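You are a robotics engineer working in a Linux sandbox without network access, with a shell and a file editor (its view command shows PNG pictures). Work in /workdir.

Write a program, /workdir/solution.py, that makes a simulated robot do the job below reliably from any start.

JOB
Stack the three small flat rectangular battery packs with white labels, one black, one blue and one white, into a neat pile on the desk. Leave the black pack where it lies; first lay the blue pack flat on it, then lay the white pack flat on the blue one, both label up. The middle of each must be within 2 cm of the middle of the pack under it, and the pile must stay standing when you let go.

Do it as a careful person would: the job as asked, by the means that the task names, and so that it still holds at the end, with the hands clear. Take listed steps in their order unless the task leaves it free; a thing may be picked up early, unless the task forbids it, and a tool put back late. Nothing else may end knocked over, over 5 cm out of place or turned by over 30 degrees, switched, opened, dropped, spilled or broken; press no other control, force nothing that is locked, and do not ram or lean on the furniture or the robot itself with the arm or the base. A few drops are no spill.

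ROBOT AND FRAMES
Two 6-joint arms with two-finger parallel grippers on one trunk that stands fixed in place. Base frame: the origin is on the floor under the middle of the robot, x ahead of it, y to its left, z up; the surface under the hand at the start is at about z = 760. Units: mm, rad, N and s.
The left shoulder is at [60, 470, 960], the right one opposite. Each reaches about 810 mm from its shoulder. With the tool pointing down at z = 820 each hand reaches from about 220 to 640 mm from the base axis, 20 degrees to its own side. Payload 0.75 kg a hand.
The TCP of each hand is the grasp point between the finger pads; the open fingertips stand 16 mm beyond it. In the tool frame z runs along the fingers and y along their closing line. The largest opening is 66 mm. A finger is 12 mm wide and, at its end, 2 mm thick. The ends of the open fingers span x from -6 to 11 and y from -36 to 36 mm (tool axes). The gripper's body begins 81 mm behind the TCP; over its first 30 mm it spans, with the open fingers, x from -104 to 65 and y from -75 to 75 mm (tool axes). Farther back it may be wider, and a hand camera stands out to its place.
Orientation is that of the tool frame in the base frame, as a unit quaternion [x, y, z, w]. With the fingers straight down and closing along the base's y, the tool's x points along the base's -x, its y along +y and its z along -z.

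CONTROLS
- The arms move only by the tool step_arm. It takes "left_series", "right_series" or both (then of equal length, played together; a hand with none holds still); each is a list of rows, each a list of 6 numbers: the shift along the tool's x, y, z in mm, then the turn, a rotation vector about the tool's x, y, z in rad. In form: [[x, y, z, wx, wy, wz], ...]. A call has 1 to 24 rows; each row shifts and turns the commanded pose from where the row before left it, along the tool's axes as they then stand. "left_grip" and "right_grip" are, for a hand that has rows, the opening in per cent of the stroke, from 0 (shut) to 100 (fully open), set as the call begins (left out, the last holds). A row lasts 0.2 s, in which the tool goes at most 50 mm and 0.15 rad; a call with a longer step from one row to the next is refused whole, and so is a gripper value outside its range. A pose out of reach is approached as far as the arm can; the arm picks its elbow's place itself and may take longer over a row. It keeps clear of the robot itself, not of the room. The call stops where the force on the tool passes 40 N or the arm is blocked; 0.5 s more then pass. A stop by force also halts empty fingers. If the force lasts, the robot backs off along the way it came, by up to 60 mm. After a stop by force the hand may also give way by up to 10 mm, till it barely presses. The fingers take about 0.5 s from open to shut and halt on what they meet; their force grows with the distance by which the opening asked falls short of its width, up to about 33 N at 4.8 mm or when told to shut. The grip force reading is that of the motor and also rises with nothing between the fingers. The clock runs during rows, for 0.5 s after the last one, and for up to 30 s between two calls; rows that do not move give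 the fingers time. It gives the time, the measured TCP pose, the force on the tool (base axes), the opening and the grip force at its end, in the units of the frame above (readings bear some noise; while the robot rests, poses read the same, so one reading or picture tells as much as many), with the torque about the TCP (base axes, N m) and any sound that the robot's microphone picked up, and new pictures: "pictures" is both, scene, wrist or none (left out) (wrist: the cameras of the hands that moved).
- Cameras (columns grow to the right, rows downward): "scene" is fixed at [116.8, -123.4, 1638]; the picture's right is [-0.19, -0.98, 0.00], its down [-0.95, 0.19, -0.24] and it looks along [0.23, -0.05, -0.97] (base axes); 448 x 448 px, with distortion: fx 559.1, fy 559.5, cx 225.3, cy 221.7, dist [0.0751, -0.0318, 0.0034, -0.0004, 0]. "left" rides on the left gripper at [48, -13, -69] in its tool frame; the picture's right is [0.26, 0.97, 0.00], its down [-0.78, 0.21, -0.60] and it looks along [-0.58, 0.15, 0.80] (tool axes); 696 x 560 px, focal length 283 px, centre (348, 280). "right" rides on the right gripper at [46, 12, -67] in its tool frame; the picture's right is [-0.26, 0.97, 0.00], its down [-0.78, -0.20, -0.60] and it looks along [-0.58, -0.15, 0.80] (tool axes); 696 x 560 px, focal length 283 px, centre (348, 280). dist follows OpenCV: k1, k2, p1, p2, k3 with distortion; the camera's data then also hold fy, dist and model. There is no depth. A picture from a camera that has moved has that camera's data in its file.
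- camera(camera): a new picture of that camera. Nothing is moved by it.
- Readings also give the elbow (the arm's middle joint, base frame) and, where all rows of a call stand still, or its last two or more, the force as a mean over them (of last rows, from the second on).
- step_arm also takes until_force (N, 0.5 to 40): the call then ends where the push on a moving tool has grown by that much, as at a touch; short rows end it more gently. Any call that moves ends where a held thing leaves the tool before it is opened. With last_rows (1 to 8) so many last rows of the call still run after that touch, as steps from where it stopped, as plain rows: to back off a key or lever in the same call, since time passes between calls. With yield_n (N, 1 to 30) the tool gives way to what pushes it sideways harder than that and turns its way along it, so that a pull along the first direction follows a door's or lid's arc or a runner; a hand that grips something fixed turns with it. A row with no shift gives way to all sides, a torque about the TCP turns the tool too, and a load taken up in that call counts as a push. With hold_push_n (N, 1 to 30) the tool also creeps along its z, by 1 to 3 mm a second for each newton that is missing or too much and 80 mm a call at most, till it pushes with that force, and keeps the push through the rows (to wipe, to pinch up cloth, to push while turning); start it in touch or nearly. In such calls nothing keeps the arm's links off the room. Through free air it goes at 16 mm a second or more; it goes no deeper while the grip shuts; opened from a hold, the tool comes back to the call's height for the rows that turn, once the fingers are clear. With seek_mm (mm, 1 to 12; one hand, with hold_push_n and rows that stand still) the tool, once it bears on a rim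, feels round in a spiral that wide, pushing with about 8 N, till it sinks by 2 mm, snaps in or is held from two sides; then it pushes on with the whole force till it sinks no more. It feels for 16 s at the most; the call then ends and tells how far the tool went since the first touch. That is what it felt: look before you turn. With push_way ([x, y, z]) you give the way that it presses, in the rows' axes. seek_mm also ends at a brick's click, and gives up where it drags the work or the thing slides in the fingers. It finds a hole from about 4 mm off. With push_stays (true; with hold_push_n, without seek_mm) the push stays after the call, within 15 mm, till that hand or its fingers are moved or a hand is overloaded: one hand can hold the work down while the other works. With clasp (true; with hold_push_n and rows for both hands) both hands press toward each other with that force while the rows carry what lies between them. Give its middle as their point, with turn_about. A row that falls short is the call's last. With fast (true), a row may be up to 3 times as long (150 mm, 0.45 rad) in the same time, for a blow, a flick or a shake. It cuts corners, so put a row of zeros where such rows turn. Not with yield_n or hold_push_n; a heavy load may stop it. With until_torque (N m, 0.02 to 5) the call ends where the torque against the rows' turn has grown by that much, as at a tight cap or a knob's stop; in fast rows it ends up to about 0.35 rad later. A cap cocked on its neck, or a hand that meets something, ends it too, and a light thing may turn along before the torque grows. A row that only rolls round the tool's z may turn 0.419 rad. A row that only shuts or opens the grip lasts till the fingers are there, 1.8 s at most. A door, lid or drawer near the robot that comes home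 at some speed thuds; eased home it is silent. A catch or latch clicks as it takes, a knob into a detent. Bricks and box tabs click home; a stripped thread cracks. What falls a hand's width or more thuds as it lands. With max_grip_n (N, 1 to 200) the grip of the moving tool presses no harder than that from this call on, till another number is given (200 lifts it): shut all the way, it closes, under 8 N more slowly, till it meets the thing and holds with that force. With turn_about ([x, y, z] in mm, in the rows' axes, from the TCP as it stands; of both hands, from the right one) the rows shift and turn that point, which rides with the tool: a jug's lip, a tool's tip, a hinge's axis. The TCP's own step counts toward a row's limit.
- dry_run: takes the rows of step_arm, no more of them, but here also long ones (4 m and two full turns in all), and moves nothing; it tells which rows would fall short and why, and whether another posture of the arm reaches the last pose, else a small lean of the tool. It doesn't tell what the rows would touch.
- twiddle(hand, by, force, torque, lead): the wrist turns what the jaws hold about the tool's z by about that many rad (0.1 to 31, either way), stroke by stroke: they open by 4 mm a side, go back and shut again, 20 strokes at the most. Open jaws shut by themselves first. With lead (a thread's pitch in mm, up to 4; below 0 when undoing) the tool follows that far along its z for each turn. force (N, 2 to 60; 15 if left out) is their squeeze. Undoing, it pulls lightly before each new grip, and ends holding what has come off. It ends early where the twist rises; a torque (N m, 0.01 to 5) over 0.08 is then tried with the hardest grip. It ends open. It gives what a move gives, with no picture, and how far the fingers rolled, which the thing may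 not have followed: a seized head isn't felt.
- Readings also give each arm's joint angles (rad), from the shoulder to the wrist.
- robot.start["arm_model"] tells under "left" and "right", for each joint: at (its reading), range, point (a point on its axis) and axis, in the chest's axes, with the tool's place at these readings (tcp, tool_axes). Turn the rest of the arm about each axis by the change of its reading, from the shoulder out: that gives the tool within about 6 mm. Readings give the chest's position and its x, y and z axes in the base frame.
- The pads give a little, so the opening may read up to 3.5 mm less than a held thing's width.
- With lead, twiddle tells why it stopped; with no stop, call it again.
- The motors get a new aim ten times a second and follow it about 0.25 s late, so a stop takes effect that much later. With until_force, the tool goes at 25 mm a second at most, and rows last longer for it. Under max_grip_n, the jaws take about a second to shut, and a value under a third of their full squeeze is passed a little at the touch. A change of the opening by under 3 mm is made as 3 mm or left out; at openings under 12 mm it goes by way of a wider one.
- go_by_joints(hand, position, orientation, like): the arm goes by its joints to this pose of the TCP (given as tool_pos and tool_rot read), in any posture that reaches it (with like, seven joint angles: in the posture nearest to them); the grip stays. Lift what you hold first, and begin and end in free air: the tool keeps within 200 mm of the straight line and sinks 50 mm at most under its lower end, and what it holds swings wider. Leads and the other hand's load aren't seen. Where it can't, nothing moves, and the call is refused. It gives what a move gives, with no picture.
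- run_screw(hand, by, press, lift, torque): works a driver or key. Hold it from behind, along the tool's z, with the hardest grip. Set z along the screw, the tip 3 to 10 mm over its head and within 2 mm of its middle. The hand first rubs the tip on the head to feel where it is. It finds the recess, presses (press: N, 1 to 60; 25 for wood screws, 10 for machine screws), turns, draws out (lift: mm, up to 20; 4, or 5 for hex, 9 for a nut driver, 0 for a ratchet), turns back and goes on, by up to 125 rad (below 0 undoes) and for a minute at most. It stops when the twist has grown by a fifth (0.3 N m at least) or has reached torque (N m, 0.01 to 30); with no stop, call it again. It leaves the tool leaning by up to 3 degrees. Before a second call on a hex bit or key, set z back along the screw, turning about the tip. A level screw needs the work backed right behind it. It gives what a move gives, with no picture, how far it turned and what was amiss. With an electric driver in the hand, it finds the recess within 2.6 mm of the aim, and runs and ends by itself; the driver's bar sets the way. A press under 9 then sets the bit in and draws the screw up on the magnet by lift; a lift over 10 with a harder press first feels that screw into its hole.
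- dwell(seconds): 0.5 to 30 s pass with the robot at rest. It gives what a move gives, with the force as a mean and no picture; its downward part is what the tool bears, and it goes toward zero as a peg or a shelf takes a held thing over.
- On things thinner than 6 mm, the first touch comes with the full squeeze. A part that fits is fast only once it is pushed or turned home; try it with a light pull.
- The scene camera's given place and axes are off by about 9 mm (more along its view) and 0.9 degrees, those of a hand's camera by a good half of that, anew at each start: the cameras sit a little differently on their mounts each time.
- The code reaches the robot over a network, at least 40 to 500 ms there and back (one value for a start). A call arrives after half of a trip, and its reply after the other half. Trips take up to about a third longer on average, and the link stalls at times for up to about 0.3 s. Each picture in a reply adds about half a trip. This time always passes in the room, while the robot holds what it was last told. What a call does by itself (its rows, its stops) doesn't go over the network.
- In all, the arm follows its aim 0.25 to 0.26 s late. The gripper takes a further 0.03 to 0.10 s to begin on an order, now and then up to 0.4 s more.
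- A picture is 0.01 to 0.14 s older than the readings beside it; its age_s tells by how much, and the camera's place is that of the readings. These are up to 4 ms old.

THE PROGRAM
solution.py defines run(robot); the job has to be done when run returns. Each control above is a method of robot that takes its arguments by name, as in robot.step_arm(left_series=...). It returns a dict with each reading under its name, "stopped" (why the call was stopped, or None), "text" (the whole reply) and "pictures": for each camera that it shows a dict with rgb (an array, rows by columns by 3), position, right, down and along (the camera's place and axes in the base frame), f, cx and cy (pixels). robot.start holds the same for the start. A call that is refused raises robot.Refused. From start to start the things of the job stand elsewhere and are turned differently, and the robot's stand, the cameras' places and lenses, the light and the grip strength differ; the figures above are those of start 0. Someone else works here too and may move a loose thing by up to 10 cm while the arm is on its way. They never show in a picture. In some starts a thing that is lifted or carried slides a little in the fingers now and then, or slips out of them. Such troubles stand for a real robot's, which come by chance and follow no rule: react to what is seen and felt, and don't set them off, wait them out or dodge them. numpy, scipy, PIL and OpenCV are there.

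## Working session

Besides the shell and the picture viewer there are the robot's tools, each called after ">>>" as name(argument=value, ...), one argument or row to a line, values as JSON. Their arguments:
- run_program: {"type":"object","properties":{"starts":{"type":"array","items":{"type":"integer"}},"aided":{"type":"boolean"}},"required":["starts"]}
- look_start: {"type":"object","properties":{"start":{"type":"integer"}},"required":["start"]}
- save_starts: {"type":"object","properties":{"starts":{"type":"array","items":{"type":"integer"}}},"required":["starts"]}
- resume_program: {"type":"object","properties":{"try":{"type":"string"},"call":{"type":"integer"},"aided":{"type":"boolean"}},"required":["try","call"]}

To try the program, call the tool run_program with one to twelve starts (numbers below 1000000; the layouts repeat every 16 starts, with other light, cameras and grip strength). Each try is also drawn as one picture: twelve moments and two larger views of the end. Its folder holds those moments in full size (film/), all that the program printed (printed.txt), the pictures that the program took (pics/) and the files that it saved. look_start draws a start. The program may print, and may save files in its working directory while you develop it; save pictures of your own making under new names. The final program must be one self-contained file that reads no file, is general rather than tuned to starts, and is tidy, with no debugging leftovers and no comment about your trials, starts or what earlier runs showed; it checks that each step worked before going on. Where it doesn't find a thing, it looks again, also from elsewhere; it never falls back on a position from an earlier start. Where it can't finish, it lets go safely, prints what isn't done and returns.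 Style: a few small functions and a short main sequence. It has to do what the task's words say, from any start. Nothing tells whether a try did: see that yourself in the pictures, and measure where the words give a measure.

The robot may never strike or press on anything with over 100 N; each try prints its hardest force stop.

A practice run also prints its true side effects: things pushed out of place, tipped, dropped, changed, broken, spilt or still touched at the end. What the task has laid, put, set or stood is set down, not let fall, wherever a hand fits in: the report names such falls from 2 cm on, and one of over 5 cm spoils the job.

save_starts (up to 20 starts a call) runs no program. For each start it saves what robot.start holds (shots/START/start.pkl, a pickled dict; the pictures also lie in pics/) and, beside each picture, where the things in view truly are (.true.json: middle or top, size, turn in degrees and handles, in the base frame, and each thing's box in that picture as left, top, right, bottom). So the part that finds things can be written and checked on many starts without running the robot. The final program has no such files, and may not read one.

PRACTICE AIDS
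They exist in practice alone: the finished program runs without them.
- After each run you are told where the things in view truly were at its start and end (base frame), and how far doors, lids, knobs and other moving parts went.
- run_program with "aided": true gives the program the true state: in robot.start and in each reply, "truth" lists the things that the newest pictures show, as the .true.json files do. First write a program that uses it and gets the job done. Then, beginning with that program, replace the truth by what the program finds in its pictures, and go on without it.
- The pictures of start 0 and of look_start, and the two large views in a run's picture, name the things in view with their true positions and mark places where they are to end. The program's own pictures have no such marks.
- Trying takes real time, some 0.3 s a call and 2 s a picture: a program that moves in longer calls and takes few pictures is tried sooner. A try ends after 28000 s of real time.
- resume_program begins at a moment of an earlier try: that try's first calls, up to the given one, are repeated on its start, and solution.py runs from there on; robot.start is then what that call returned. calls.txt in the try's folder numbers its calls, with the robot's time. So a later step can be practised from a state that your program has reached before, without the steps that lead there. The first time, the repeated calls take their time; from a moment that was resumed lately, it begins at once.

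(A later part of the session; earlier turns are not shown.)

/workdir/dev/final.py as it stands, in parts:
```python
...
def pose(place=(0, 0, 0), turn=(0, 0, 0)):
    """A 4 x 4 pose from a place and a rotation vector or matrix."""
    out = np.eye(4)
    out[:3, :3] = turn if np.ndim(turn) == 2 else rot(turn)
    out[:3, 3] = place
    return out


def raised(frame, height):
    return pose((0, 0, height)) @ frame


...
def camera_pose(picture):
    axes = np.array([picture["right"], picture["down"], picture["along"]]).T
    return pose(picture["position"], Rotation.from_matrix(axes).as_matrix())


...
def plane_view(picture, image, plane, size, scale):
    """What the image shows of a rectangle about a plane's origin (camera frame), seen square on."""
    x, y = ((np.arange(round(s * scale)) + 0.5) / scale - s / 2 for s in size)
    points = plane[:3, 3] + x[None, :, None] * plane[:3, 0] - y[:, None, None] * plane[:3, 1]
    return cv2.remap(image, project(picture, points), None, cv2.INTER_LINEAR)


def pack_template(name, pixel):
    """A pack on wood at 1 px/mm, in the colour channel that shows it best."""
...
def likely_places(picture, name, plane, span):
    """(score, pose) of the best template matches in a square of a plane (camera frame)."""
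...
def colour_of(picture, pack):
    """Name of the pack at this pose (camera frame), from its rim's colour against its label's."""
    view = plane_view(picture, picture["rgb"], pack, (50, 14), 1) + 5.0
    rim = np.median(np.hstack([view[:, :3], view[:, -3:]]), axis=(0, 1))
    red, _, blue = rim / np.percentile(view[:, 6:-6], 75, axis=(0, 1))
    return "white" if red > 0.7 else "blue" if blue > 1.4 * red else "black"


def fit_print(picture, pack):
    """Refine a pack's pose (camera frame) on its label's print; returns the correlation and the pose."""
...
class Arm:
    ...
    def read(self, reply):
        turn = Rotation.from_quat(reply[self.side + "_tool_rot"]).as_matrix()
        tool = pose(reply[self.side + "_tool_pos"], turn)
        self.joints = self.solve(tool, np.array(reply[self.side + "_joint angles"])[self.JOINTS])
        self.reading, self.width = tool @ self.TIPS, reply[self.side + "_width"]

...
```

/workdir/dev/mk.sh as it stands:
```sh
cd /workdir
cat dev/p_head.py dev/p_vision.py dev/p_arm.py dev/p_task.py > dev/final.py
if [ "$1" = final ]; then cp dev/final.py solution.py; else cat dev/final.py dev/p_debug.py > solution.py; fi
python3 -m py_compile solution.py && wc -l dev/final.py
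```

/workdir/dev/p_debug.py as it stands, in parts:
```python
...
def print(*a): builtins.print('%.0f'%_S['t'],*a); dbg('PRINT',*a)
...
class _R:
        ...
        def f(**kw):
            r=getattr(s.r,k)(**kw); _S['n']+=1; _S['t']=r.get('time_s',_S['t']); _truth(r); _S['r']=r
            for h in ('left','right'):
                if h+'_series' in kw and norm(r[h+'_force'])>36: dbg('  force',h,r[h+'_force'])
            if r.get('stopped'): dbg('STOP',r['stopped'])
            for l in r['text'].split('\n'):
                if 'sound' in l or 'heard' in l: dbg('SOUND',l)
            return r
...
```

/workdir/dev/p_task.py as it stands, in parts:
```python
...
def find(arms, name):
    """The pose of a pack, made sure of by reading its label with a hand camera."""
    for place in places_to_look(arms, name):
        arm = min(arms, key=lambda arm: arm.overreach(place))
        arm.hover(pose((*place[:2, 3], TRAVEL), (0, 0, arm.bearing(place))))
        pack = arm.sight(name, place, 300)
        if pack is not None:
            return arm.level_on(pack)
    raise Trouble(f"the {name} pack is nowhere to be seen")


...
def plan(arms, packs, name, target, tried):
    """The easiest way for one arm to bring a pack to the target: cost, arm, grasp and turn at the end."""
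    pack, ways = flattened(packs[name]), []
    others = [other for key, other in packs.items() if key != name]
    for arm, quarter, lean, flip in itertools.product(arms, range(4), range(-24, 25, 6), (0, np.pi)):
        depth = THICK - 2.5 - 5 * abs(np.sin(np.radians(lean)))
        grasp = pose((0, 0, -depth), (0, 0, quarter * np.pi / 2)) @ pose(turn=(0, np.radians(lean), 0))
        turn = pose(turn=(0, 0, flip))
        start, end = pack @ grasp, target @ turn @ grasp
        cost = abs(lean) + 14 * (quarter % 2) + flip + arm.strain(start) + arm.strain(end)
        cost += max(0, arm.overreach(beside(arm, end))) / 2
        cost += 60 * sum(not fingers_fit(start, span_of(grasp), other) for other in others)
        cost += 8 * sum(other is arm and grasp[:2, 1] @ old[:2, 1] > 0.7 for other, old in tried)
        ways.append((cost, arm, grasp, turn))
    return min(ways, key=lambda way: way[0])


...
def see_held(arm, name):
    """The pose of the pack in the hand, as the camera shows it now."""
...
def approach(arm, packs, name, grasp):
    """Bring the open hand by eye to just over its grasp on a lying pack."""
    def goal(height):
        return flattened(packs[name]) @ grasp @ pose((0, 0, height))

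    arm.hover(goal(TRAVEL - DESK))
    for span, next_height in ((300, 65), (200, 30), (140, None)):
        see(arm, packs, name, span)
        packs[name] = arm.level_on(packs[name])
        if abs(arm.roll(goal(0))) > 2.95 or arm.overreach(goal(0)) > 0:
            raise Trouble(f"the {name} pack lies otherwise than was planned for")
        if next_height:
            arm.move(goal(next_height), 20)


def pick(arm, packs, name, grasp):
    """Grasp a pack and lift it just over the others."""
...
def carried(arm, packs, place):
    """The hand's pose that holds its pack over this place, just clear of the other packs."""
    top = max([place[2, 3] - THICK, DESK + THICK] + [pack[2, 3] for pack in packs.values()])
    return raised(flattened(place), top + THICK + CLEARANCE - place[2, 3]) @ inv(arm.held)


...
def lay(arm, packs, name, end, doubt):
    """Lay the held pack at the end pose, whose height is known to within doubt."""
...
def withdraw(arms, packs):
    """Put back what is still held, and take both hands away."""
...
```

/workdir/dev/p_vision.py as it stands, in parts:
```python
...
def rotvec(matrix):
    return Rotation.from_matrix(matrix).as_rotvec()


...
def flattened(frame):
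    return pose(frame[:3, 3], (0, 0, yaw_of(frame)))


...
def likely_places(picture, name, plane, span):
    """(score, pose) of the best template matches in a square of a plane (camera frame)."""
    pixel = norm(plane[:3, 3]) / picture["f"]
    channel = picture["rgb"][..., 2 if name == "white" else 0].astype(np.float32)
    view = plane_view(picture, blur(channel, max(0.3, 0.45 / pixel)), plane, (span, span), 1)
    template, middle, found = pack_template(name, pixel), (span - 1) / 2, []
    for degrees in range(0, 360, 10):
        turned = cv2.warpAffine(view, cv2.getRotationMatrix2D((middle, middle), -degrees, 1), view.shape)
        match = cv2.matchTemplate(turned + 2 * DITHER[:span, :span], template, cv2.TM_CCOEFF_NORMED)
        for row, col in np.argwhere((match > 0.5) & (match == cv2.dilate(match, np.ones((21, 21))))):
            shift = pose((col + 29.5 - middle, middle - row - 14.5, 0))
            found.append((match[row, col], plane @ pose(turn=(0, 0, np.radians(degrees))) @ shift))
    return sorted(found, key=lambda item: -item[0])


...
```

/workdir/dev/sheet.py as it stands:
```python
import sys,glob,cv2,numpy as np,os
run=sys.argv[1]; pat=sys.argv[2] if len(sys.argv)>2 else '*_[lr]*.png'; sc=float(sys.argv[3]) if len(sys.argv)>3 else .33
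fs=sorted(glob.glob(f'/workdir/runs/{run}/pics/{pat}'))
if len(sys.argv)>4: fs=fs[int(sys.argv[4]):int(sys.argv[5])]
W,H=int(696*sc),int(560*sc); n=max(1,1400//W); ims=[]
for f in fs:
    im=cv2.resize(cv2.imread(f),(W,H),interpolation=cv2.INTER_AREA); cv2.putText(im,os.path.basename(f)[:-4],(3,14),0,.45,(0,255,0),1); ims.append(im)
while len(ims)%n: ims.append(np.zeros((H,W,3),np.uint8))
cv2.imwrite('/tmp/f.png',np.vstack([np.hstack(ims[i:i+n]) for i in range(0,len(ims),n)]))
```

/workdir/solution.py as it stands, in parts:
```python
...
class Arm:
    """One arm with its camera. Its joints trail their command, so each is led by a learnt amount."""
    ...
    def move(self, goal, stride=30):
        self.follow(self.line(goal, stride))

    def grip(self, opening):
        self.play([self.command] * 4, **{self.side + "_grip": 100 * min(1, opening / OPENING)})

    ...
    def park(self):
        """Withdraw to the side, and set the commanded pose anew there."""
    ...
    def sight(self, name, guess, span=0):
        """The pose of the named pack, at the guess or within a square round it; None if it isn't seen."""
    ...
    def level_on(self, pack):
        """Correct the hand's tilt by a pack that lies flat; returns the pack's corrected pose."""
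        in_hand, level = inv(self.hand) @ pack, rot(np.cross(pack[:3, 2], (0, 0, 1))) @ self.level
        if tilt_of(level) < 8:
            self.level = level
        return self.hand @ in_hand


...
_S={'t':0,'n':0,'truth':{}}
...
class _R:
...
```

View /workdir/runs/008_start0/film.png

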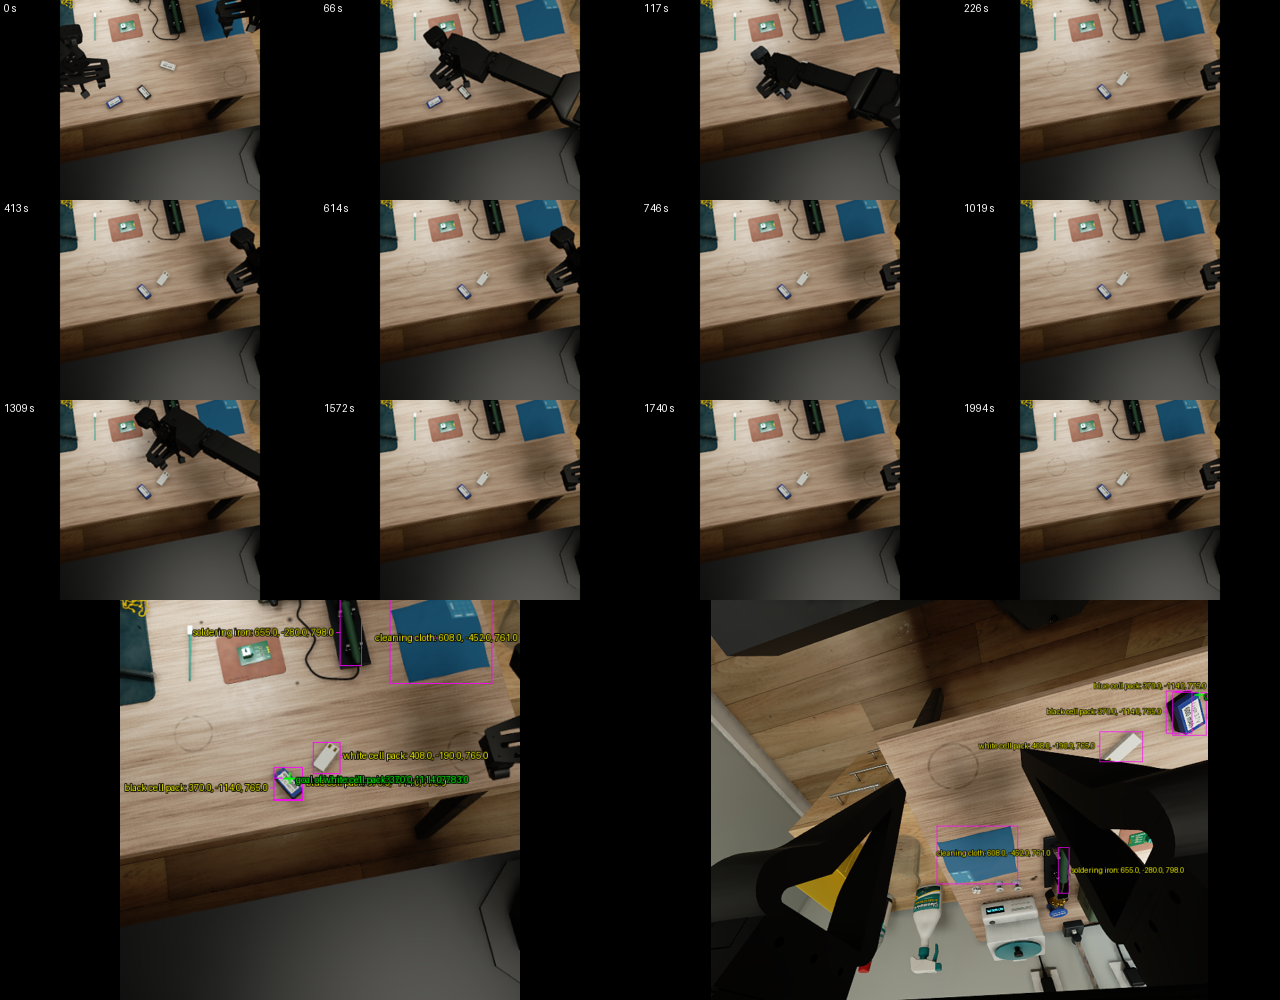

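```bash
cd /workdir && sed -n 28,135p runs/008_start1/trace.txt | cut -c1-175
```

```text
  80.2 c 34   sight l blue m0.90 n2 [397.5 185.6 777. ] yaw-72.5 tilt5.6 inhand [   8.4   -1.  -141.7] w 66.0 -true [ 2.5 -4.4  7. ] -2.5 E [ 0.6 -0.6]
  83.4 c 35   move l [391.2 197.9 835.7] by [ -6.4  18.8 -83.1] err [-1.  -0.9 -1.9] 0.2deg over -158
  84.3 c 36   sight l blue m0.94 n2 [391.6 191.8 772.8] yaw-72.6 tilt1.6 inhand [ -5.6  -0.1 -60.7] w 66.0 -true [-3.4  1.8  2.8] -2.6 E [5.6 2. ]
  86.8 c 37   move l [392.2 190.2 795.5] by [  2.2  -7.  -38. ] err [ 1.5 -0.9  1.4] 0.6deg over -152
  87.7 c 38   sight l blue m0.96 n1 [392.5 188.4 772.7] yaw-72.7 tilt1.6 inhand [ -0.2   1.9 -24.2] w 66.0 -true [-2.5 -1.6  2.7] -2.7 E [4.1 1.4]
  89.9 c 39   grip l 44 44.0 z 797.0 [ 0.6 -0.5  0.2] cam [ 2.4  3.6 -2.1]
  90.8 c 40   sight l blue m0.96 n1 [392.6 187.4 773. ] yaw-72.6 tilt0.1 inhand [  0.3   2.3 -24.3] w 44.0 -true [-2.4 -2.6  3. ] -2.6 E [2.5 1.4]
  92.8 c 41   move l [392.6 187.4 778.5] by [ -2.1  -1.  -18.8] err [0.2 0.3 0.9] 0.3deg over -148
  93.8 c 42   sight l blue m0.97 n1 [392.3 186.7 772.5] yaw-72.7 tilt0.3 inhand [-0.4  0.9 -6.8] w 44.0 -true [-2.7 -3.3  2.5] -2.7 E [2.5 1.4]
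  94.8 c 43   sight l blue m0.97 n1 [392.4 186.7 772.7] yaw-72.7 tilt0.1 inhand [-0.2  0.9 -6.7] w 44.0 -true [-2.6 -3.3  2.7] -2.7 E [2.5 1.4]
  96.7 c 44   move l [392.4 186.7 765.2] by [ -0.8  -0.5 -14.2] err [ 0.1  0.1 -0.1] 0.2deg over -148
  97.6 c 45   sight l blue m0.98 n1 [392.4 186.3 772.5] yaw-72.6 tilt0.6 inhand [-0.6 -0.   7.6] w 44.0 -true [-2.6 -3.7  2.5] -2.6 E [2.5 1.4]
  99.7 c 46   grip l 0 22.8 z 764.9 [-0.4  0.2 -0.7] cam [ 2.4  3.6 -2.1]
 102.2 c 47   move l [392.2 186.8 792.3] by [ 0.4 -0.3 28.1] err [-0.7  0.2 -1.8] 0.2deg over -148
 103.1 c 48   sight l blue m0.95 n1 [391.8 186.3 798.4] yaw-72.6 tilt0.7 inhand [-0.6  0.2  7.5] w 22.8 -true [-3.2 -2.7  2.4] -2.6 E [2.5 1.4]
 116.3 c 51   move l [457.2  89.5 792.4] by [ 65.3 -97.3   1.5] err [-0.9  1.7 -1.9] 0.5deg over -30
 117.2 c 52   sight l black m0.97 n1 [423.3  55.2 772.2] yaw163.0 tilt1.7 inhand [-21.  -44.  -18.5] w 22.8 -true [-0.7 -4.8  2.2] -3.0 E [2.5 1.4]
 117.2 c 52 LAY blue 1
 119.9 c 53   move l [425.3  52.  792.4] by [-31.  -39.1   1.9] err [ 0.7 -0.5 -0.4] 0.3deg over -25
 120.8 c 54   sight l blue m0.97 n1 [425.3  51.5 800.4] yaw163.4 tilt1.0 inhand [-1.   0.1  8.2] w 22.8 -true [ 0.3 -7.5  3.4] -2.6 E [2.5 1.4]
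 122.5 c 55   move l [425.9  51.9 785.7] by [-0.2  0.7 -6.5] err [-0.9  0.8 -2.5] 0.5deg over -28
 123.4 c 56   sight l blue m0.97 n1 [424.2  53.  791.4] yaw163.5 tilt0.5 inhand [-1.   0.1  8.2] w 22.8 -true [ 0.2 -8.   3.4] -2.5 E [2.5 1.4]
 124.5 c 57   sight l blue m0.97 n1 [424.1  53.  791.6] yaw163.5 tilt0.4 inhand [-1.   0.1  8.2] w 22.8 -true [ 0.1 -8.   3.6] -2.5 E [2.5 1.4]
 126.2 c 58   move l [425.9  51.9 779.7] by [ 0.9 -0.8 -3.7] err [-0.3 -0.1  1. ] 0.1deg over -29
 127.0 c 59   sight l blue m0.97 n1 [424.4  52.3 788.6] yaw163.5 tilt0.0 inhand [-1.   0.1  8.2] w 22.8 -true [ 0.4 -7.7  3.6] -2.5 E [2.5 1.4]
 127.0 c 59 SET_DOWN 5.7200867734072744
 133.6 c 63   grip l 43 42.8 z 775.5 [ 1.4  0.3 -0.2] cam [ 2.4  3.6 -2.1]
 136.6 c 64   move l [426.5  52.3 810.3] by [ 0.  0. 35.] err [ 0.8  1.1 -0.5] 0.3deg over -27
 137.5 c 65   sight l blue m0.96 n1 [423.9  53.6 785.1] yaw163.6 tilt3.0 inhand [ -3.7  -0.4 -25.2] w 42.8 -true [-0.1 -6.4  5.1] -2.4 E [2.5 1.4]
 137.5 c 65 PRINT stacked blue [423.9  53.6 785.1] on [423.3  55.2 772.2]
 137.5 c 65 STACK white blue
 137.5 c 65 FIND white
 140.2 c 66   move l [427.4  53.2 905. ] by [ 0.   0.  94.7] err [ 0.3  1.  -0.9] 0.3deg over -10
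 146.6 c 68   move l [280. 420. 960.] by [-147.7  365.8   55.9] err [-2.4  0.5  3.7] 1.4deg over -314
 148.5 c 69   grip l 66 65.8 z 963.7 [-0.9  0.5 -0.2] cam [ 2.4  3.6 -2.1]
 157.9 c 72   move r [ 325.1 -132.3  905. ] by [ 45.9 286.8 -53.1] err [-0.7 -4.4 -3.8] 1.0deg over -123
 163.1 c 75   sight r white m0.97 n2 [ 316.3 -142.   770.6] yaw-118.8 tilt5.2 inhand [  -1.4    1.9 -117.5] w 66.0 -true [11.3 -4.   0.6] 1.2 E [0. 0.]
 163.1 c 75 PLAN white cost inf left yaw 0 lean -24 flip False target [423.9  53.6 795.1]
 163.1 c 75 PUT_ASIDE white
 168.1 c 76   move r [ 280. -420.  960.] by [ -40.8 -282.7   72. ] err [-2.2 -0.9  3.2] 0.6deg over -305
 169.8 c 77   grip r 66 66.0 z 963.2 [-0.3 -0.2 -0.1] cam [2.7 8.1 7.5]
 170.7 c 79 PLAN white cost 0.2 right yaw 180 lean -0 flip False target [330. -20. 770.]
 170.7 c 79 PICK white
 170.7 c 79 APPROACH white
 175.7 c 80   move r [ 315.1 -131.3  908.2] by [ 38.  290.2 -54.2] err [ 1.6  1.9 -0.6] 0.5deg over -113
 181.0 c 83   sight r white m0.96 n1 [ 316.9 -129.6  771.1] yaw-119.0 tilt0.7 inhand [   2.    1. -130.] w 66.0 -true [11.9  8.4  1.1] 1.0 E [5.2 0.6]
 183.7 c 84   move r [ 315.3 -129.1  828.6] by [ -1.6   1.3 -72.5] err [ 0.1  0.4 -1.2] 0.2deg over -129
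 184.6 c 85   sight r white m0.98 n1 [ 312.  -131.7  770.5] yaw-118.3 tilt1.9 inhand [ -4.3   1.4 -56.7] w 66.0 -true [7.  6.3 0.5] 1.7 E [5.4 1.3]
 186.7 c 86   move r [ 311.  -133.4  793.2] by [ -4.2  -4.5 -34. ] err [-0.2 -0.1  1.1] 0.5deg over -146
 187.6 c 87   sight r white m0.98 n1 [ 309.8 -133.7  770.8] yaw-117.9 tilt0.8 inhand [ -0.2   0.7 -23.2] w 66.0 -true [4.8 4.3 0.8] 2.1 E [3.8 2.3]
 189.8 c 88   grip r 44 44.0 z 794.0 [-0.6 -0.3 -0.7] cam [2.7 8.1 7.5]
 190.7 c 89   sight r white m0.98 n1 [ 309.8 -133.7  770.8] yaw-117.9 tilt0.1 inhand [  0.8   0.5 -22.2] w 44.0 -true [4.8 4.3 0.8] 2.1 E [3.1 1.9]
 192.7 c 90   move r [ 309.8 -133.7  776.3] by [ -0.1   0.5 -16.7] err [-0.4  0.8  0.1] 0.6deg over -150
 193.6 c 91   sight r white m0.98 n1 [ 308.9 -133.8  770.7] yaw-117.7 tilt0.2 inhand [-0.9 -0.  -5.5] w 44.0 -true [3.9 4.2 0.7] 2.3 E [3.1 1.9]
 194.6 c 92   sight r white m0.98 n1 [ 308.9 -133.9  770.8] yaw-117.7 tilt0.2 inhand [-0.7 -0.  -5.2] w 44.0 -true [3.9 4.1 0.8] 2.3 E [3.1 1.9]
 196.4 c 93   move r [ 308.9 -133.9  763.3] by [ -0.3  -0.6 -12.7] err [-0.8 -0.7 -0.6] 0.3deg over -151
 197.3 c 94   sight r white m0.98 n1 [ 308.8 -133.9  771. ] yaw-117.5 tilt0.4 inhand [ 1.1 -0.3  8.6] w 44.0 -true [3.8 4.1 1. ] 2.5 E [3.1 1.9]
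 199.4 c 95   grip r 0 22.8 z 762.3 [-0.2 -0.  -0.4] cam [2.7 8.1 7.5]
 202.6 c 96   move r [ 308.  -134.8  802.5] by [ 0.2 -0.1 40.6] err [ 0.2 -0.2  1.1] 0.3deg over -147
 203.5 c 97   sight r white m0.98 n1 [ 309.  -133.6  812.9] yaw-117.5 tilt0.2 inhand [ 1.2 -0.1  8.8] w 22.8 -true [5.  3.4 0.9] 2.5 E [3.1 1.9]
 203.5 c 97 LAY white 7
 207.5 c 98   move r [329.4 -21.1 802.3] by [ 21.  113.6  -1.7] err [ 0.4 -1.3 -2.1] 0.4deg over -39
 208.4 c 99   sight r white m0.98 n1 [330.5 -21.2 809. ] yaw-118.7 tilt0.4 inhand [ 1.2 -0.1  8.7] w 22.8 -true [4.5 3.8 1. ] 1.3 E [3.1 1.9]
 210.5 c100   move r [329.3 -21.1 778.3] by [ -0.5   1.2 -22. ] err [-1.3  0.2 -2.7] 0.2deg over -41
 211.4 c101   sight r white m0.98 n1 [328.6 -20.  783.9] yaw-118.7 tilt0.3 inhand [ 1.2 -0.1  8.8] w 22.8 -true [4.6 4.  0.9] 1.3 E [3.1 1.9]
 212.4 c102   sight r white m0.98 n1 [328.6 -20.  783.5] yaw-118.7 tilt0.4 inhand [ 1.2 -0.1  8.8] w 22.8 -true [4.6 4.  0.5] 1.3 E [3.1 1.9]
 214.1 c103   move r [329.3 -21.1 772.2] by [ 1.5  0.  -2.5] err [-0.3  0.   0. ] 0.4deg over -41
 214.9 c104   sight r white m0.98 n1 [329.6 -20.2 780.6] yaw-118.5 tilt0.3 inhand [ 1.2 -0.1  8.8] w 22.8 -true [3.6 3.8 0.6] 1.5 E [3.1 1.9]
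 214.9 c104 SET_DOWN 16.618200885466308
 226.1 c111   grip r 43 42.8 z 761.8 [-1.  -1.4 -2.3] cam [2.7 8.1 7.5]
 229.0 c112   move r [328.3 -20.4 794.5] by [ 0.  0. 35.] err [-0.9  0.6 -3.7] 0.6deg over -41
 229.9 c113   sight r white m0.98 n1 [331.  -17.6 770.8] yaw-118.8 tilt0.8 inhand [  3.6  -2.1 -20.5] w 42.8 -true [5.  4.4 0.8] 1.2 E [3.1 1.9]
 229.9 c113 PLAN white cost 2.7 left yaw 180 lean -0 flip False target [423.9  53.6 795.1]
 229.9 c113 APPROACH blue
 232.8 c114   move r [327.6 -19.6 905. ] by [  0.    0.  113.7] err [-0.9 -1.4  0. ] 0.4deg over -19
 239.2 c116   move r [ 280. -420.  960.] by [ -46.7 -399.1   55. ] err [-3.2  0.2  4.6] 1.1deg over -312
 241.2 c117   grip r 66 65.8 z 964.6 [-0.2 -0.9 -0.1] cam [2.7 8.1 7.5]
 248.6 c120   move l [423.9  53.6 922.6] by [ 147.3 -367.4  -40.7] err [-0.9  1.1  1.1] 0.4deg over -4
 253.7 c123   sight l blue m0.91 n1 [423.   56.3 788. ] yaw163.9 tilt6.7 inhand [   0.4    2.2 -123.9] w 65.8 -true [-1.  -3.7  8. ] -2.1 E [2.5 1.4]
 253.7 c123 PRINT Trying again, since the blue pack lies otherwise than was planned for.
 253.7 c123 WITHDRAW
 260.4 c125   move l [280. 420. 960.] by [-143.5  367.4   48.1] err [-0.3  0.8  4.9] 1.0deg over -293
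 262.1 c126   grip l 66 65.8 z 964.9 [-0.5  0.1 -0.2] cam [ 2.4  3.6 -2.1]
 263.1 c127 STACK white blue
 263.1 c127 PLAN white cost 16.7 left yaw 0 lean -12 flip True target [433.7  46.5 798.6]
 263.1 c127 PLAN white cost 16.7 left yaw 0 lean -12 flip True target [433.7  46.5 798.6]
 263.1 c127 APPROACH blue
 268.6 c128   move l [404.7  54.9 923.9] by [ 125.8 -366.   -40.6] err [0.3 1.2 0.2] 0.4deg over -30
 273.8 c131   sight l blue m0.92 n1 [431.4  45.6 791.4] yaw163.7 tilt1.6 inhand [   6.1   -3.3 -122.2] w 65.8 -true [  7.4 -14.4  11.4] -2.3 E [-2.  -3.6]
 276.6 c132   move l [417.1  52.5 848. ] by [ 12.8  -2.9 -62.3] err [-0.8  0.2 -0.8] 0.5deg over -46
 277.5 c133   sight l blue m0.94 n2 [427.2  50.4 787. ] yaw163.4 tilt2.1 inhand [ -1.1   0.5 -60.9] w 65.8 -true [ 3.2 -9.6  7. ] -2.6 E [-0.5 -2.9]
 280.0 c134   move l [419.2  53.2 809.5] by [  2.9   0.3 -37.4] err [-0.9  0.4 -0.3] 0.3deg over -58
 280.9 c135   sight l blue m0.96 n1 [423.7  51.5 785.9] yaw163.3 tilt0.9 inhand [  1.3  -0.5 -23.4] w 65.8 -true [-0.3 -8.5  5.9] -2.7 E [ 0.4 -1.1]
 280.9 c135 PICK white
 280.9 c135 APPROACH white
 283.7 c136   move l [417.9  53.7 905. ] by [ 0.   0.  96.5] err [-0.4 -0.1  1.6] 0.1deg over -41
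 289.3 c137   move l [345.5   8.8 906.1] by [-72.  -44.8  -0.5] err [-0.9  0.1 -0.8] 0.1deg over -33
 294.4 c140   sight l white m0.90 n2 [324.9 -30.5 779.5] yaw-122.1 tilt3.1 inhand [  17.4    0.8 -132.1] w 65.8 -true [-1.1 -8.5  9.5] -2.1 E [ 0.6 -0.2]
 297.6 c141   move l [325.6 -20.3 838.2] by [-19.5 -29.1 -67. ] err [ 0.8 -1.4  0.8] 0.4deg over -37
 298.5 c142   sight l white m0.95 n1 [319.  -33.2 776.8] yaw-122.3 tilt1.6 inhand [  0.1  -0.3 -63.7] w 65.8 -true [ -7.  -11.2   6.8] -2.3 E [0.  2.8]
 300.9 c143   move l [323.3 -26.5 799.4] by [ -3.2  -4.4 -39.7] err [-0.2 -4.   3.3] 1.0deg over -40
 301.8 c144   sight l white m0.96 n1 [320.8 -32.2 775.9] yaw-122.4 tilt0.6 inhand [ -3.   -1.1 -26.2] w 65.8 -true [ -5.2 -10.2   5.9] -2.4 E [1.3 1.9]
 304.0 c145   grip l 44 43.8 z 802.2 [-0.3  0.2 -0.6] cam [ 2.4  3.6 -2.1]
 304.8 c146   sight l white m0.96 n1 [320.9 -32.  776. ] yaw-122.3 tilt0.1 inhand [ -2.6  -0.7 -25.3] w 43.8 -true [ -5.1 -10.    6. ] -2.3 E [1.7 1.4]
 306.9 c147   move l [322.4 -29.8 782.3] by [ -0.3   0.2 -19. ] err [ 2.2 -3.4  3.1] 0.8deg over -39
 307.8 c148   sight l white m0.97 n1 [321.3 -31.9 775.7] yaw-122.3 tilt0.1 inhand [-1.6 -4.  -9.3] w 43.8 -true [-4.7 -9.9  5.7] -2.3 E [1.7 1.4]
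 309.4 c149   move l [322.7 -29.6 781.9] by [-2.1  4.  -3.2] err [-0.3  1.6 -2.2] 0.4deg over -39
 310.3 c150   sight l white m0.96 n1 [320.8 -32.  775.8] yaw-122.3 tilt0.1 inhand [ 3.5  1.1 -4.4] w 43.8 -true [ -5.2 -10.    5.8] -2.3 E [1.7 1.4]
```

```bash
cd /workdir && sed -n 136,165p runs/008_start1/trace.txt | cut -c1-175; ls runs/008_start1/pics | sed -n 1,140p | grep png | tr '\n' ' '; python3 dev/sheet.py 008_start1 '1[2-7]*_left.png' .5 0 16
```

```text
 311.4 c151   sight l white m0.96 n1 [320.9 -31.7 776.1] yaw-122.3 tilt0.2 inhand [ 3.7  1.3 -3.9] w 43.8 -true [-5.1 -9.7  6.1] -2.3 E [1.7 1.4]
 313.2 c152   move l [320.9 -31.7 769.6] by [-1.2 -4.4 -9.6] err [-1.3  1.4 -0.1] 0.6deg over -39
 314.1 c153   sight l white m0.97 n1 [320.8 -32.  775.7] yaw-122.4 tilt0.2 inhand [1.7 1.6 5.9] w 43.8 -true [ -5.2 -10.    5.7] -2.4 E [1.7 1.4]
 316.1 c154   grip l 0 22.8 z 769.6 [ 0.1 -0.7  0.2] cam [ 2.4  3.6 -2.1]
 319.1 c155   move l [319.7 -30.7 805.7] by [-0.1  0.7 35.9] err [-1.9  0.9 -4.7] 0.6deg over -36
 319.9 c156   sight l white m0.96 n1 [318.1 -30.1 805.5] yaw-122.9 tilt1.1 inhand [0.9 0.1 3.9] w 22.8 -true [-4.9 -9.1  6.5] -1.9 E [1.7 1.4]
 331.0 c158   move l [455.3  88.9 807.8] by [137.3 118.9   6.3] err [ 0.4 -0.3  0.3] 0.3deg over -74
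 331.9 c159   sight l blue NONE fits 1 truth [424.0, 60.0, 775.0]
 331.9 c159 PRINT Trying again, since the blue pack is not where it was expected.
 331.9 c159 WITHDRAW
 343.0 c161   move l [320.7 -31.9 794.2] by [-135.2 -120.4  -14.1] err [-1.1  0.4  0.5] 0.7deg over -37
 343.0 c161 SET_DOWN 50
 360.0 c172   grip l 43 42.7 z 774.3 [-1.5  2.1 -5.5] cam [ 2.4  3.6 -2.1]
 362.9 c173   move l [321.3 -30.8 803.8] by [ 0.  0. 35.] err [ 1.7  0.2 -0.3] 0.2deg over -37
 365.4 c174   move l [322.9 -30.5 905. ] by [  0.    0.  101.5] err [0.8 0.8 2.2] 0.1deg over -18
 372.5 c176   move l [280. 420. 960.] by [-43.7 449.7  52.8] err [ 2.9 -0.5  6.5] 2.2deg over -314
 374.5 c177   grip l 66 65.7 z 966.5 [-0.2  1.2 -0.4] cam [ 2.4  3.6 -2.1]
 375.4 c178 STACK white blue
 375.4 c178 FIND blue
 382.2 c180   move l [444.4  69.9 905. ] by [ 162.  -350.8  -60.8] err [-2.   0.7 -2.2] 0.6deg over -6
 387.3 c183   sight l blue NONE fits 1 truth [424.0, 60.0, 775.0]
 392.0 c184   move l [675.6 198.4 905. ] by [234.2 125.8  15.2] err [-104.    44.9   -1.6] 0.4deg over 113
 397.1 c187   sight l blue NONE fits 1 truth [424.0, 60.0, 775.0]
 402.4 c188   move l [280.  80. 905.] by [-292.8 -162.3   -1.6] err [-0.1 -0.9  4.6] 0.7deg over -113
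 407.6 c191   sight l blue NONE fits 1 truth [424.0, 60.0, 775.0]
 410.9 c192   move l [420.  80. 905.] by [138.5   1.4  -8. ] err [-1.3 -1.5 -1.7] 0.2deg over -30
 416.0 c195   sight l blue NONE fits 1 truth [424.0, 60.0, 775.0]
 419.7 c196   move l [280. 200. 905.] by [-139.4  119.8    6.6] err [ 0.8 -0.3  4.9] 1.0deg over -212
 424.8 c199   sight l blue NONE fits 1 truth [424.0, 60.0, 775.0]
 428.0 c200   move l [420. 200. 905.] by [138.4   2.4  -8.2] err [-0.7  0.3 -1.6] 0.2deg over -110
000_left.png 000_right.png 000_scene.png 009_scene.png 014_left.png 021_scene.png 026_left.png 032_left.png 035_left.png 037_left.png 046_left.png 048_left.png 051_left.png 054_left.png 056_left.png 057_left.png 060_left.png 064_left.png 070_left.png 072_left.png 075_left.png 076_left.png 078_left.png 085_left.png 093_scene.png 098_right.png 103_scene.png 108_right.png 110_right.png 112_right.png 115_right.png 117_right.png 118_right.png 120_right.png 124_right.png 126_right.png 128_right.png 129_right.png 132_right.png 142_right.png 154_left.png 163_left.png 165_left.png 167_left.png 173_left.png 175_left.png 178_left.png 180_left.png 182_left.png 184_left.png 185_left.png 187_left.png 191_left.png 194_left.png 217_scene.png 221_left.png 226_left.png 230_left.png 234_left.png 239_left.png 243_left.png 247_left.png 252_left.png 260_right.png 264_right.png 268_right.png 273_right.png 277_right.png 281_right.png 285_scene.png 
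```

View /tmp/f.png

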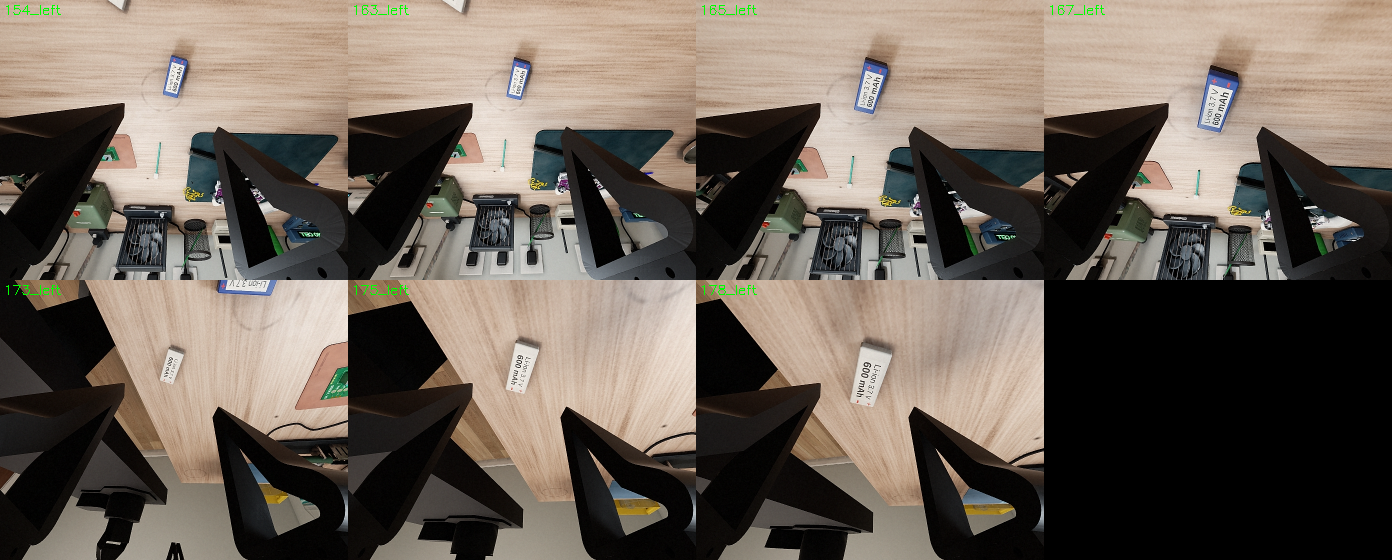

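```bash
cd /workdir && cat > dev/load.py <<'E'
import sys,pickle,time,json,glob,os
os.chdir('/workdir')
exec(open('dev/final.py').read())
cv2.setNumThreads(1)
np.set_printoptions(precision=1,suppress=True,linewidth=220)
def pic(path):
    path=path[:-4] if path.endswith('.png') else path
    p=json.load(open(path+'.json')); p['rgb']=np.ascontiguousarray(cv2.imread(path+'.png')[:,:,::-1]); return p
E
cat runs/008_start1/pics/194_left.json; python3 - <<'E'
exec(open('/workdir/dev/load.py').read())
ims=[]
for n in ('154','194','221'):
    p=pic(f'runs/008_start1/pics/{n}_left'); C=camera_pose(p)
    T=pose((424,55,783),(0,0,np.radians(164)))
    for s,P in likely_places(p,'blue',inv(C)@T,200)[:2]:
        m,Q=fit_print(p,P)
        view = plane_view(p, p["rgb"], Q, (50, 14), 1) + 5.0
        rim = np.median(np.hstack([view[:, :3], view[:, -3:]]), axis=(0, 1))
        print(n,'%.2f %.2f'%(s,m),colour_of(p,P),colour_of(p,Q),rim,np.percentile(view[:, 6:-6], 75, axis=(0, 1)),(C@Q)[:3,3])
    ims.append(cv2.resize(p['rgb'][20:260,200:520],None,fx=1.5,fy=1.5,interpolation=cv2.INTER_NEAREST))
cv2.imwrite('/tmp/f.png',np.hstack(ims)[:,:,::-1])
E
```

```text
{"position": [386.3, 96.9, 878.1], "right": [0.0375, 0.9949, -0.0941], "down": [0.6349, 0.0489, 0.771], "along": [0.7717, -0.0886, -0.6298], "f": 282.9, "cx": 348.0, "cy": 280.0, "age_s": 0.096}154 0.79 0.91 blue blue [101.5 124.5 187. ] [246. 243. 238.] [424.3  48.4 784.2]
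154 0.72 0.30 blue blue [101. 125. 185.] [246. 244. 240.] [419.3  49.  807.5]
221 0.69 0.93 blue blue [110.  134.5 191.5] [246. 244. 239.] [422.8  49.5 781. ]
221 0.62 0.29 blue blue [110.  132.5 190.5] [247. 244. 240.] [420.9  54.9 803.5]
```

View /tmp/f.png

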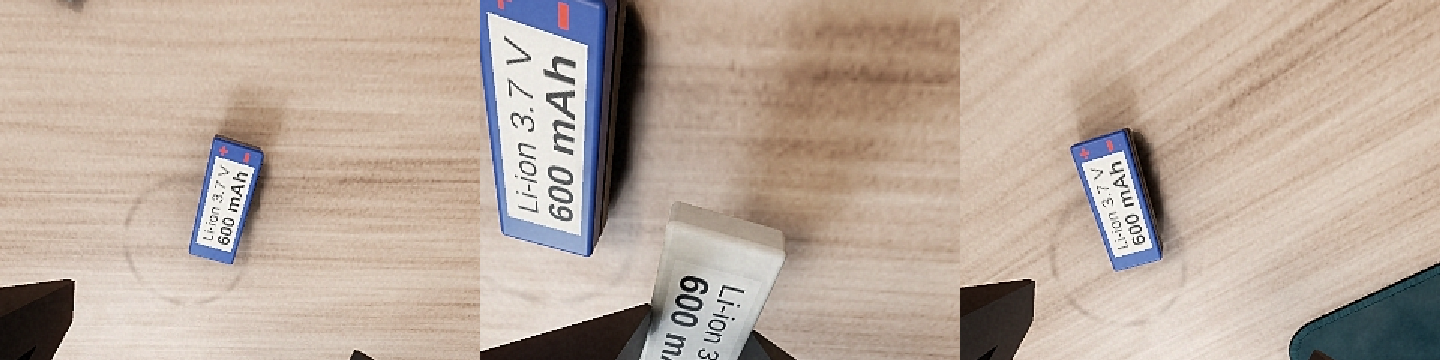

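```bash
cd /workdir && python3 - <<'E'
exec(open('/workdir/dev/load.py').read())
ims=[]
for n,T in (('194',pose((424,55,783),(0,0,np.radians(164)))),('221',pose((444,70,770),(0,0,np.radians(164))))):
    p=pic(f'runs/008_start1/pics/{n}_left'); C=camera_pose(p)
    v=plane_view(p,p['rgb'],inv(C)@T,(140,140),3); ims.append(v)
    for dz in (-20,-10,0,10,20):
        print(n,dz,[('%.2f'%s,colour_of(p,P)) for s,P in likely_places(p,'blue',inv(C)@raised(T,dz),200)[:4]])
t=pack_template('blue',.5); ims.append(np.zeros((420,240,3),np.uint8)); ims[-1][:120]=cv2.resize(t*255,None,fx=4,fy=4)[...,None]
cv2.imwrite('/tmp/f.png',np.hstack(ims)[:,:,::-1])
E
```

```text
194 -20 []
194 -10 []
194 0 []
194 10 []
194 20 []
221 -20 []
221 -10 []
221 0 [('0.55', 'blue')]
221 10 [('0.65', 'blue'), ('0.59', 'blue')]
221 20 [('0.62', 'blue'), ('0.57', 'blue')]
```

View /tmp/f.png

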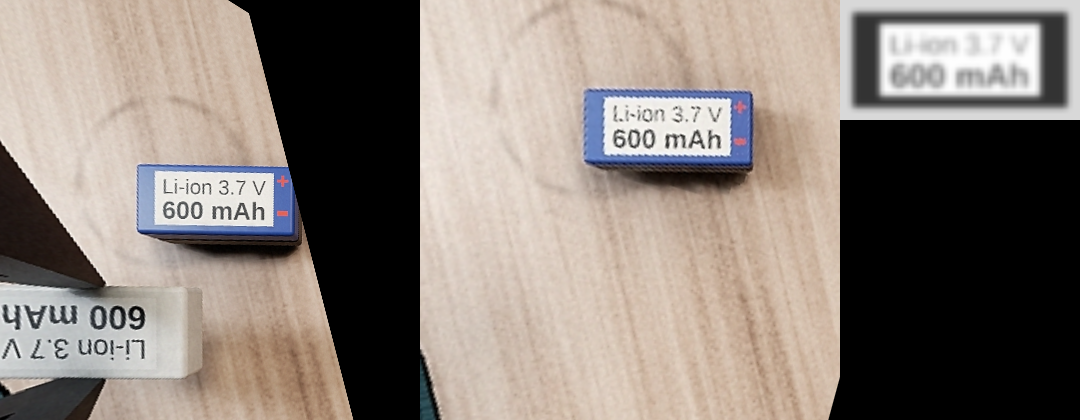

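```bash
cd /workdir && python3 - <<'E'
s=open('dev/p_vision.py').read()
s=s.replace('(match > 0.5)','(match > 0.35)')
open('dev/p_vision.py','w').write(s)
s=open('dev/p_task.py').read()
s=s.replace('''        packs[name] = arm.level_on(packs[name])
''','''        if span < 300:
            packs[name] = arm.level_on(packs[name])
''').replace('return arm.level_on(pack)','return pack').replace('THICK - 2.5 - 5','THICK - 1.2 - 5')
open('dev/p_task.py','w').write(s)
E
cat > dev/exp2.py <<'E'

def run(robot):
    robot=_R(robot)
    arms = [Arm(robot, "left"), Arm(robot, "right")]
    arms[0].other, arms[1].other = arms[::-1]
    for a in arms: a.park()
    def true(n): o=_S['truth'][n]; return pose(np.array(o['centre'])+[0,0,5],(0,0,np.radians(o['yaw'])))
    for name in ('white','blue'):
      for rep in range(2):
        packs={n:true(n) for n in _S['truth']}; P=packs[name]
        cost,arm,grasp,turn=plan(arms,packs,name,P,[])
        out=[]
        try:
            pick(arm,packs,name,grasp); out.append('%.1f'%arm.held[2,3]); src=arm.source
            for i in range(6):
                G=pose((0,np.sign(arm.shoulder[1])*70*((i+1)%2),0))@src
                arm.move(carried(arm,packs,G),15); h=see_held(arm,name); out.append('%.1f/%.0f/%.0f'%(h[2,3],h[0,3],np.degrees(rotvec((h@grasp)[:3,:3])[1])))
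            lay(arm,packs,name,flattened(src),2); out.append('ok')
        except Trouble as e:
            out.append(str(e)[-75:-40] if 'stopped' in str(e) else str(e)); out.append(str(_S['r'][arm.side+'_width']))
            if arm.width<5: arm.held=None; arm.move(raised(arm.hand,40)); arm.grip(66); arm.sight(name,src); out.append(str({k:v for k,v in _S['truth'][name].items() if k not in('name','box')}))
            withdraw(arms,packs)
        print(name,*out)
E
sh dev/mk.sh; cat dev/exp2.py >> solution.py
```

```text
663 dev/final.py
```

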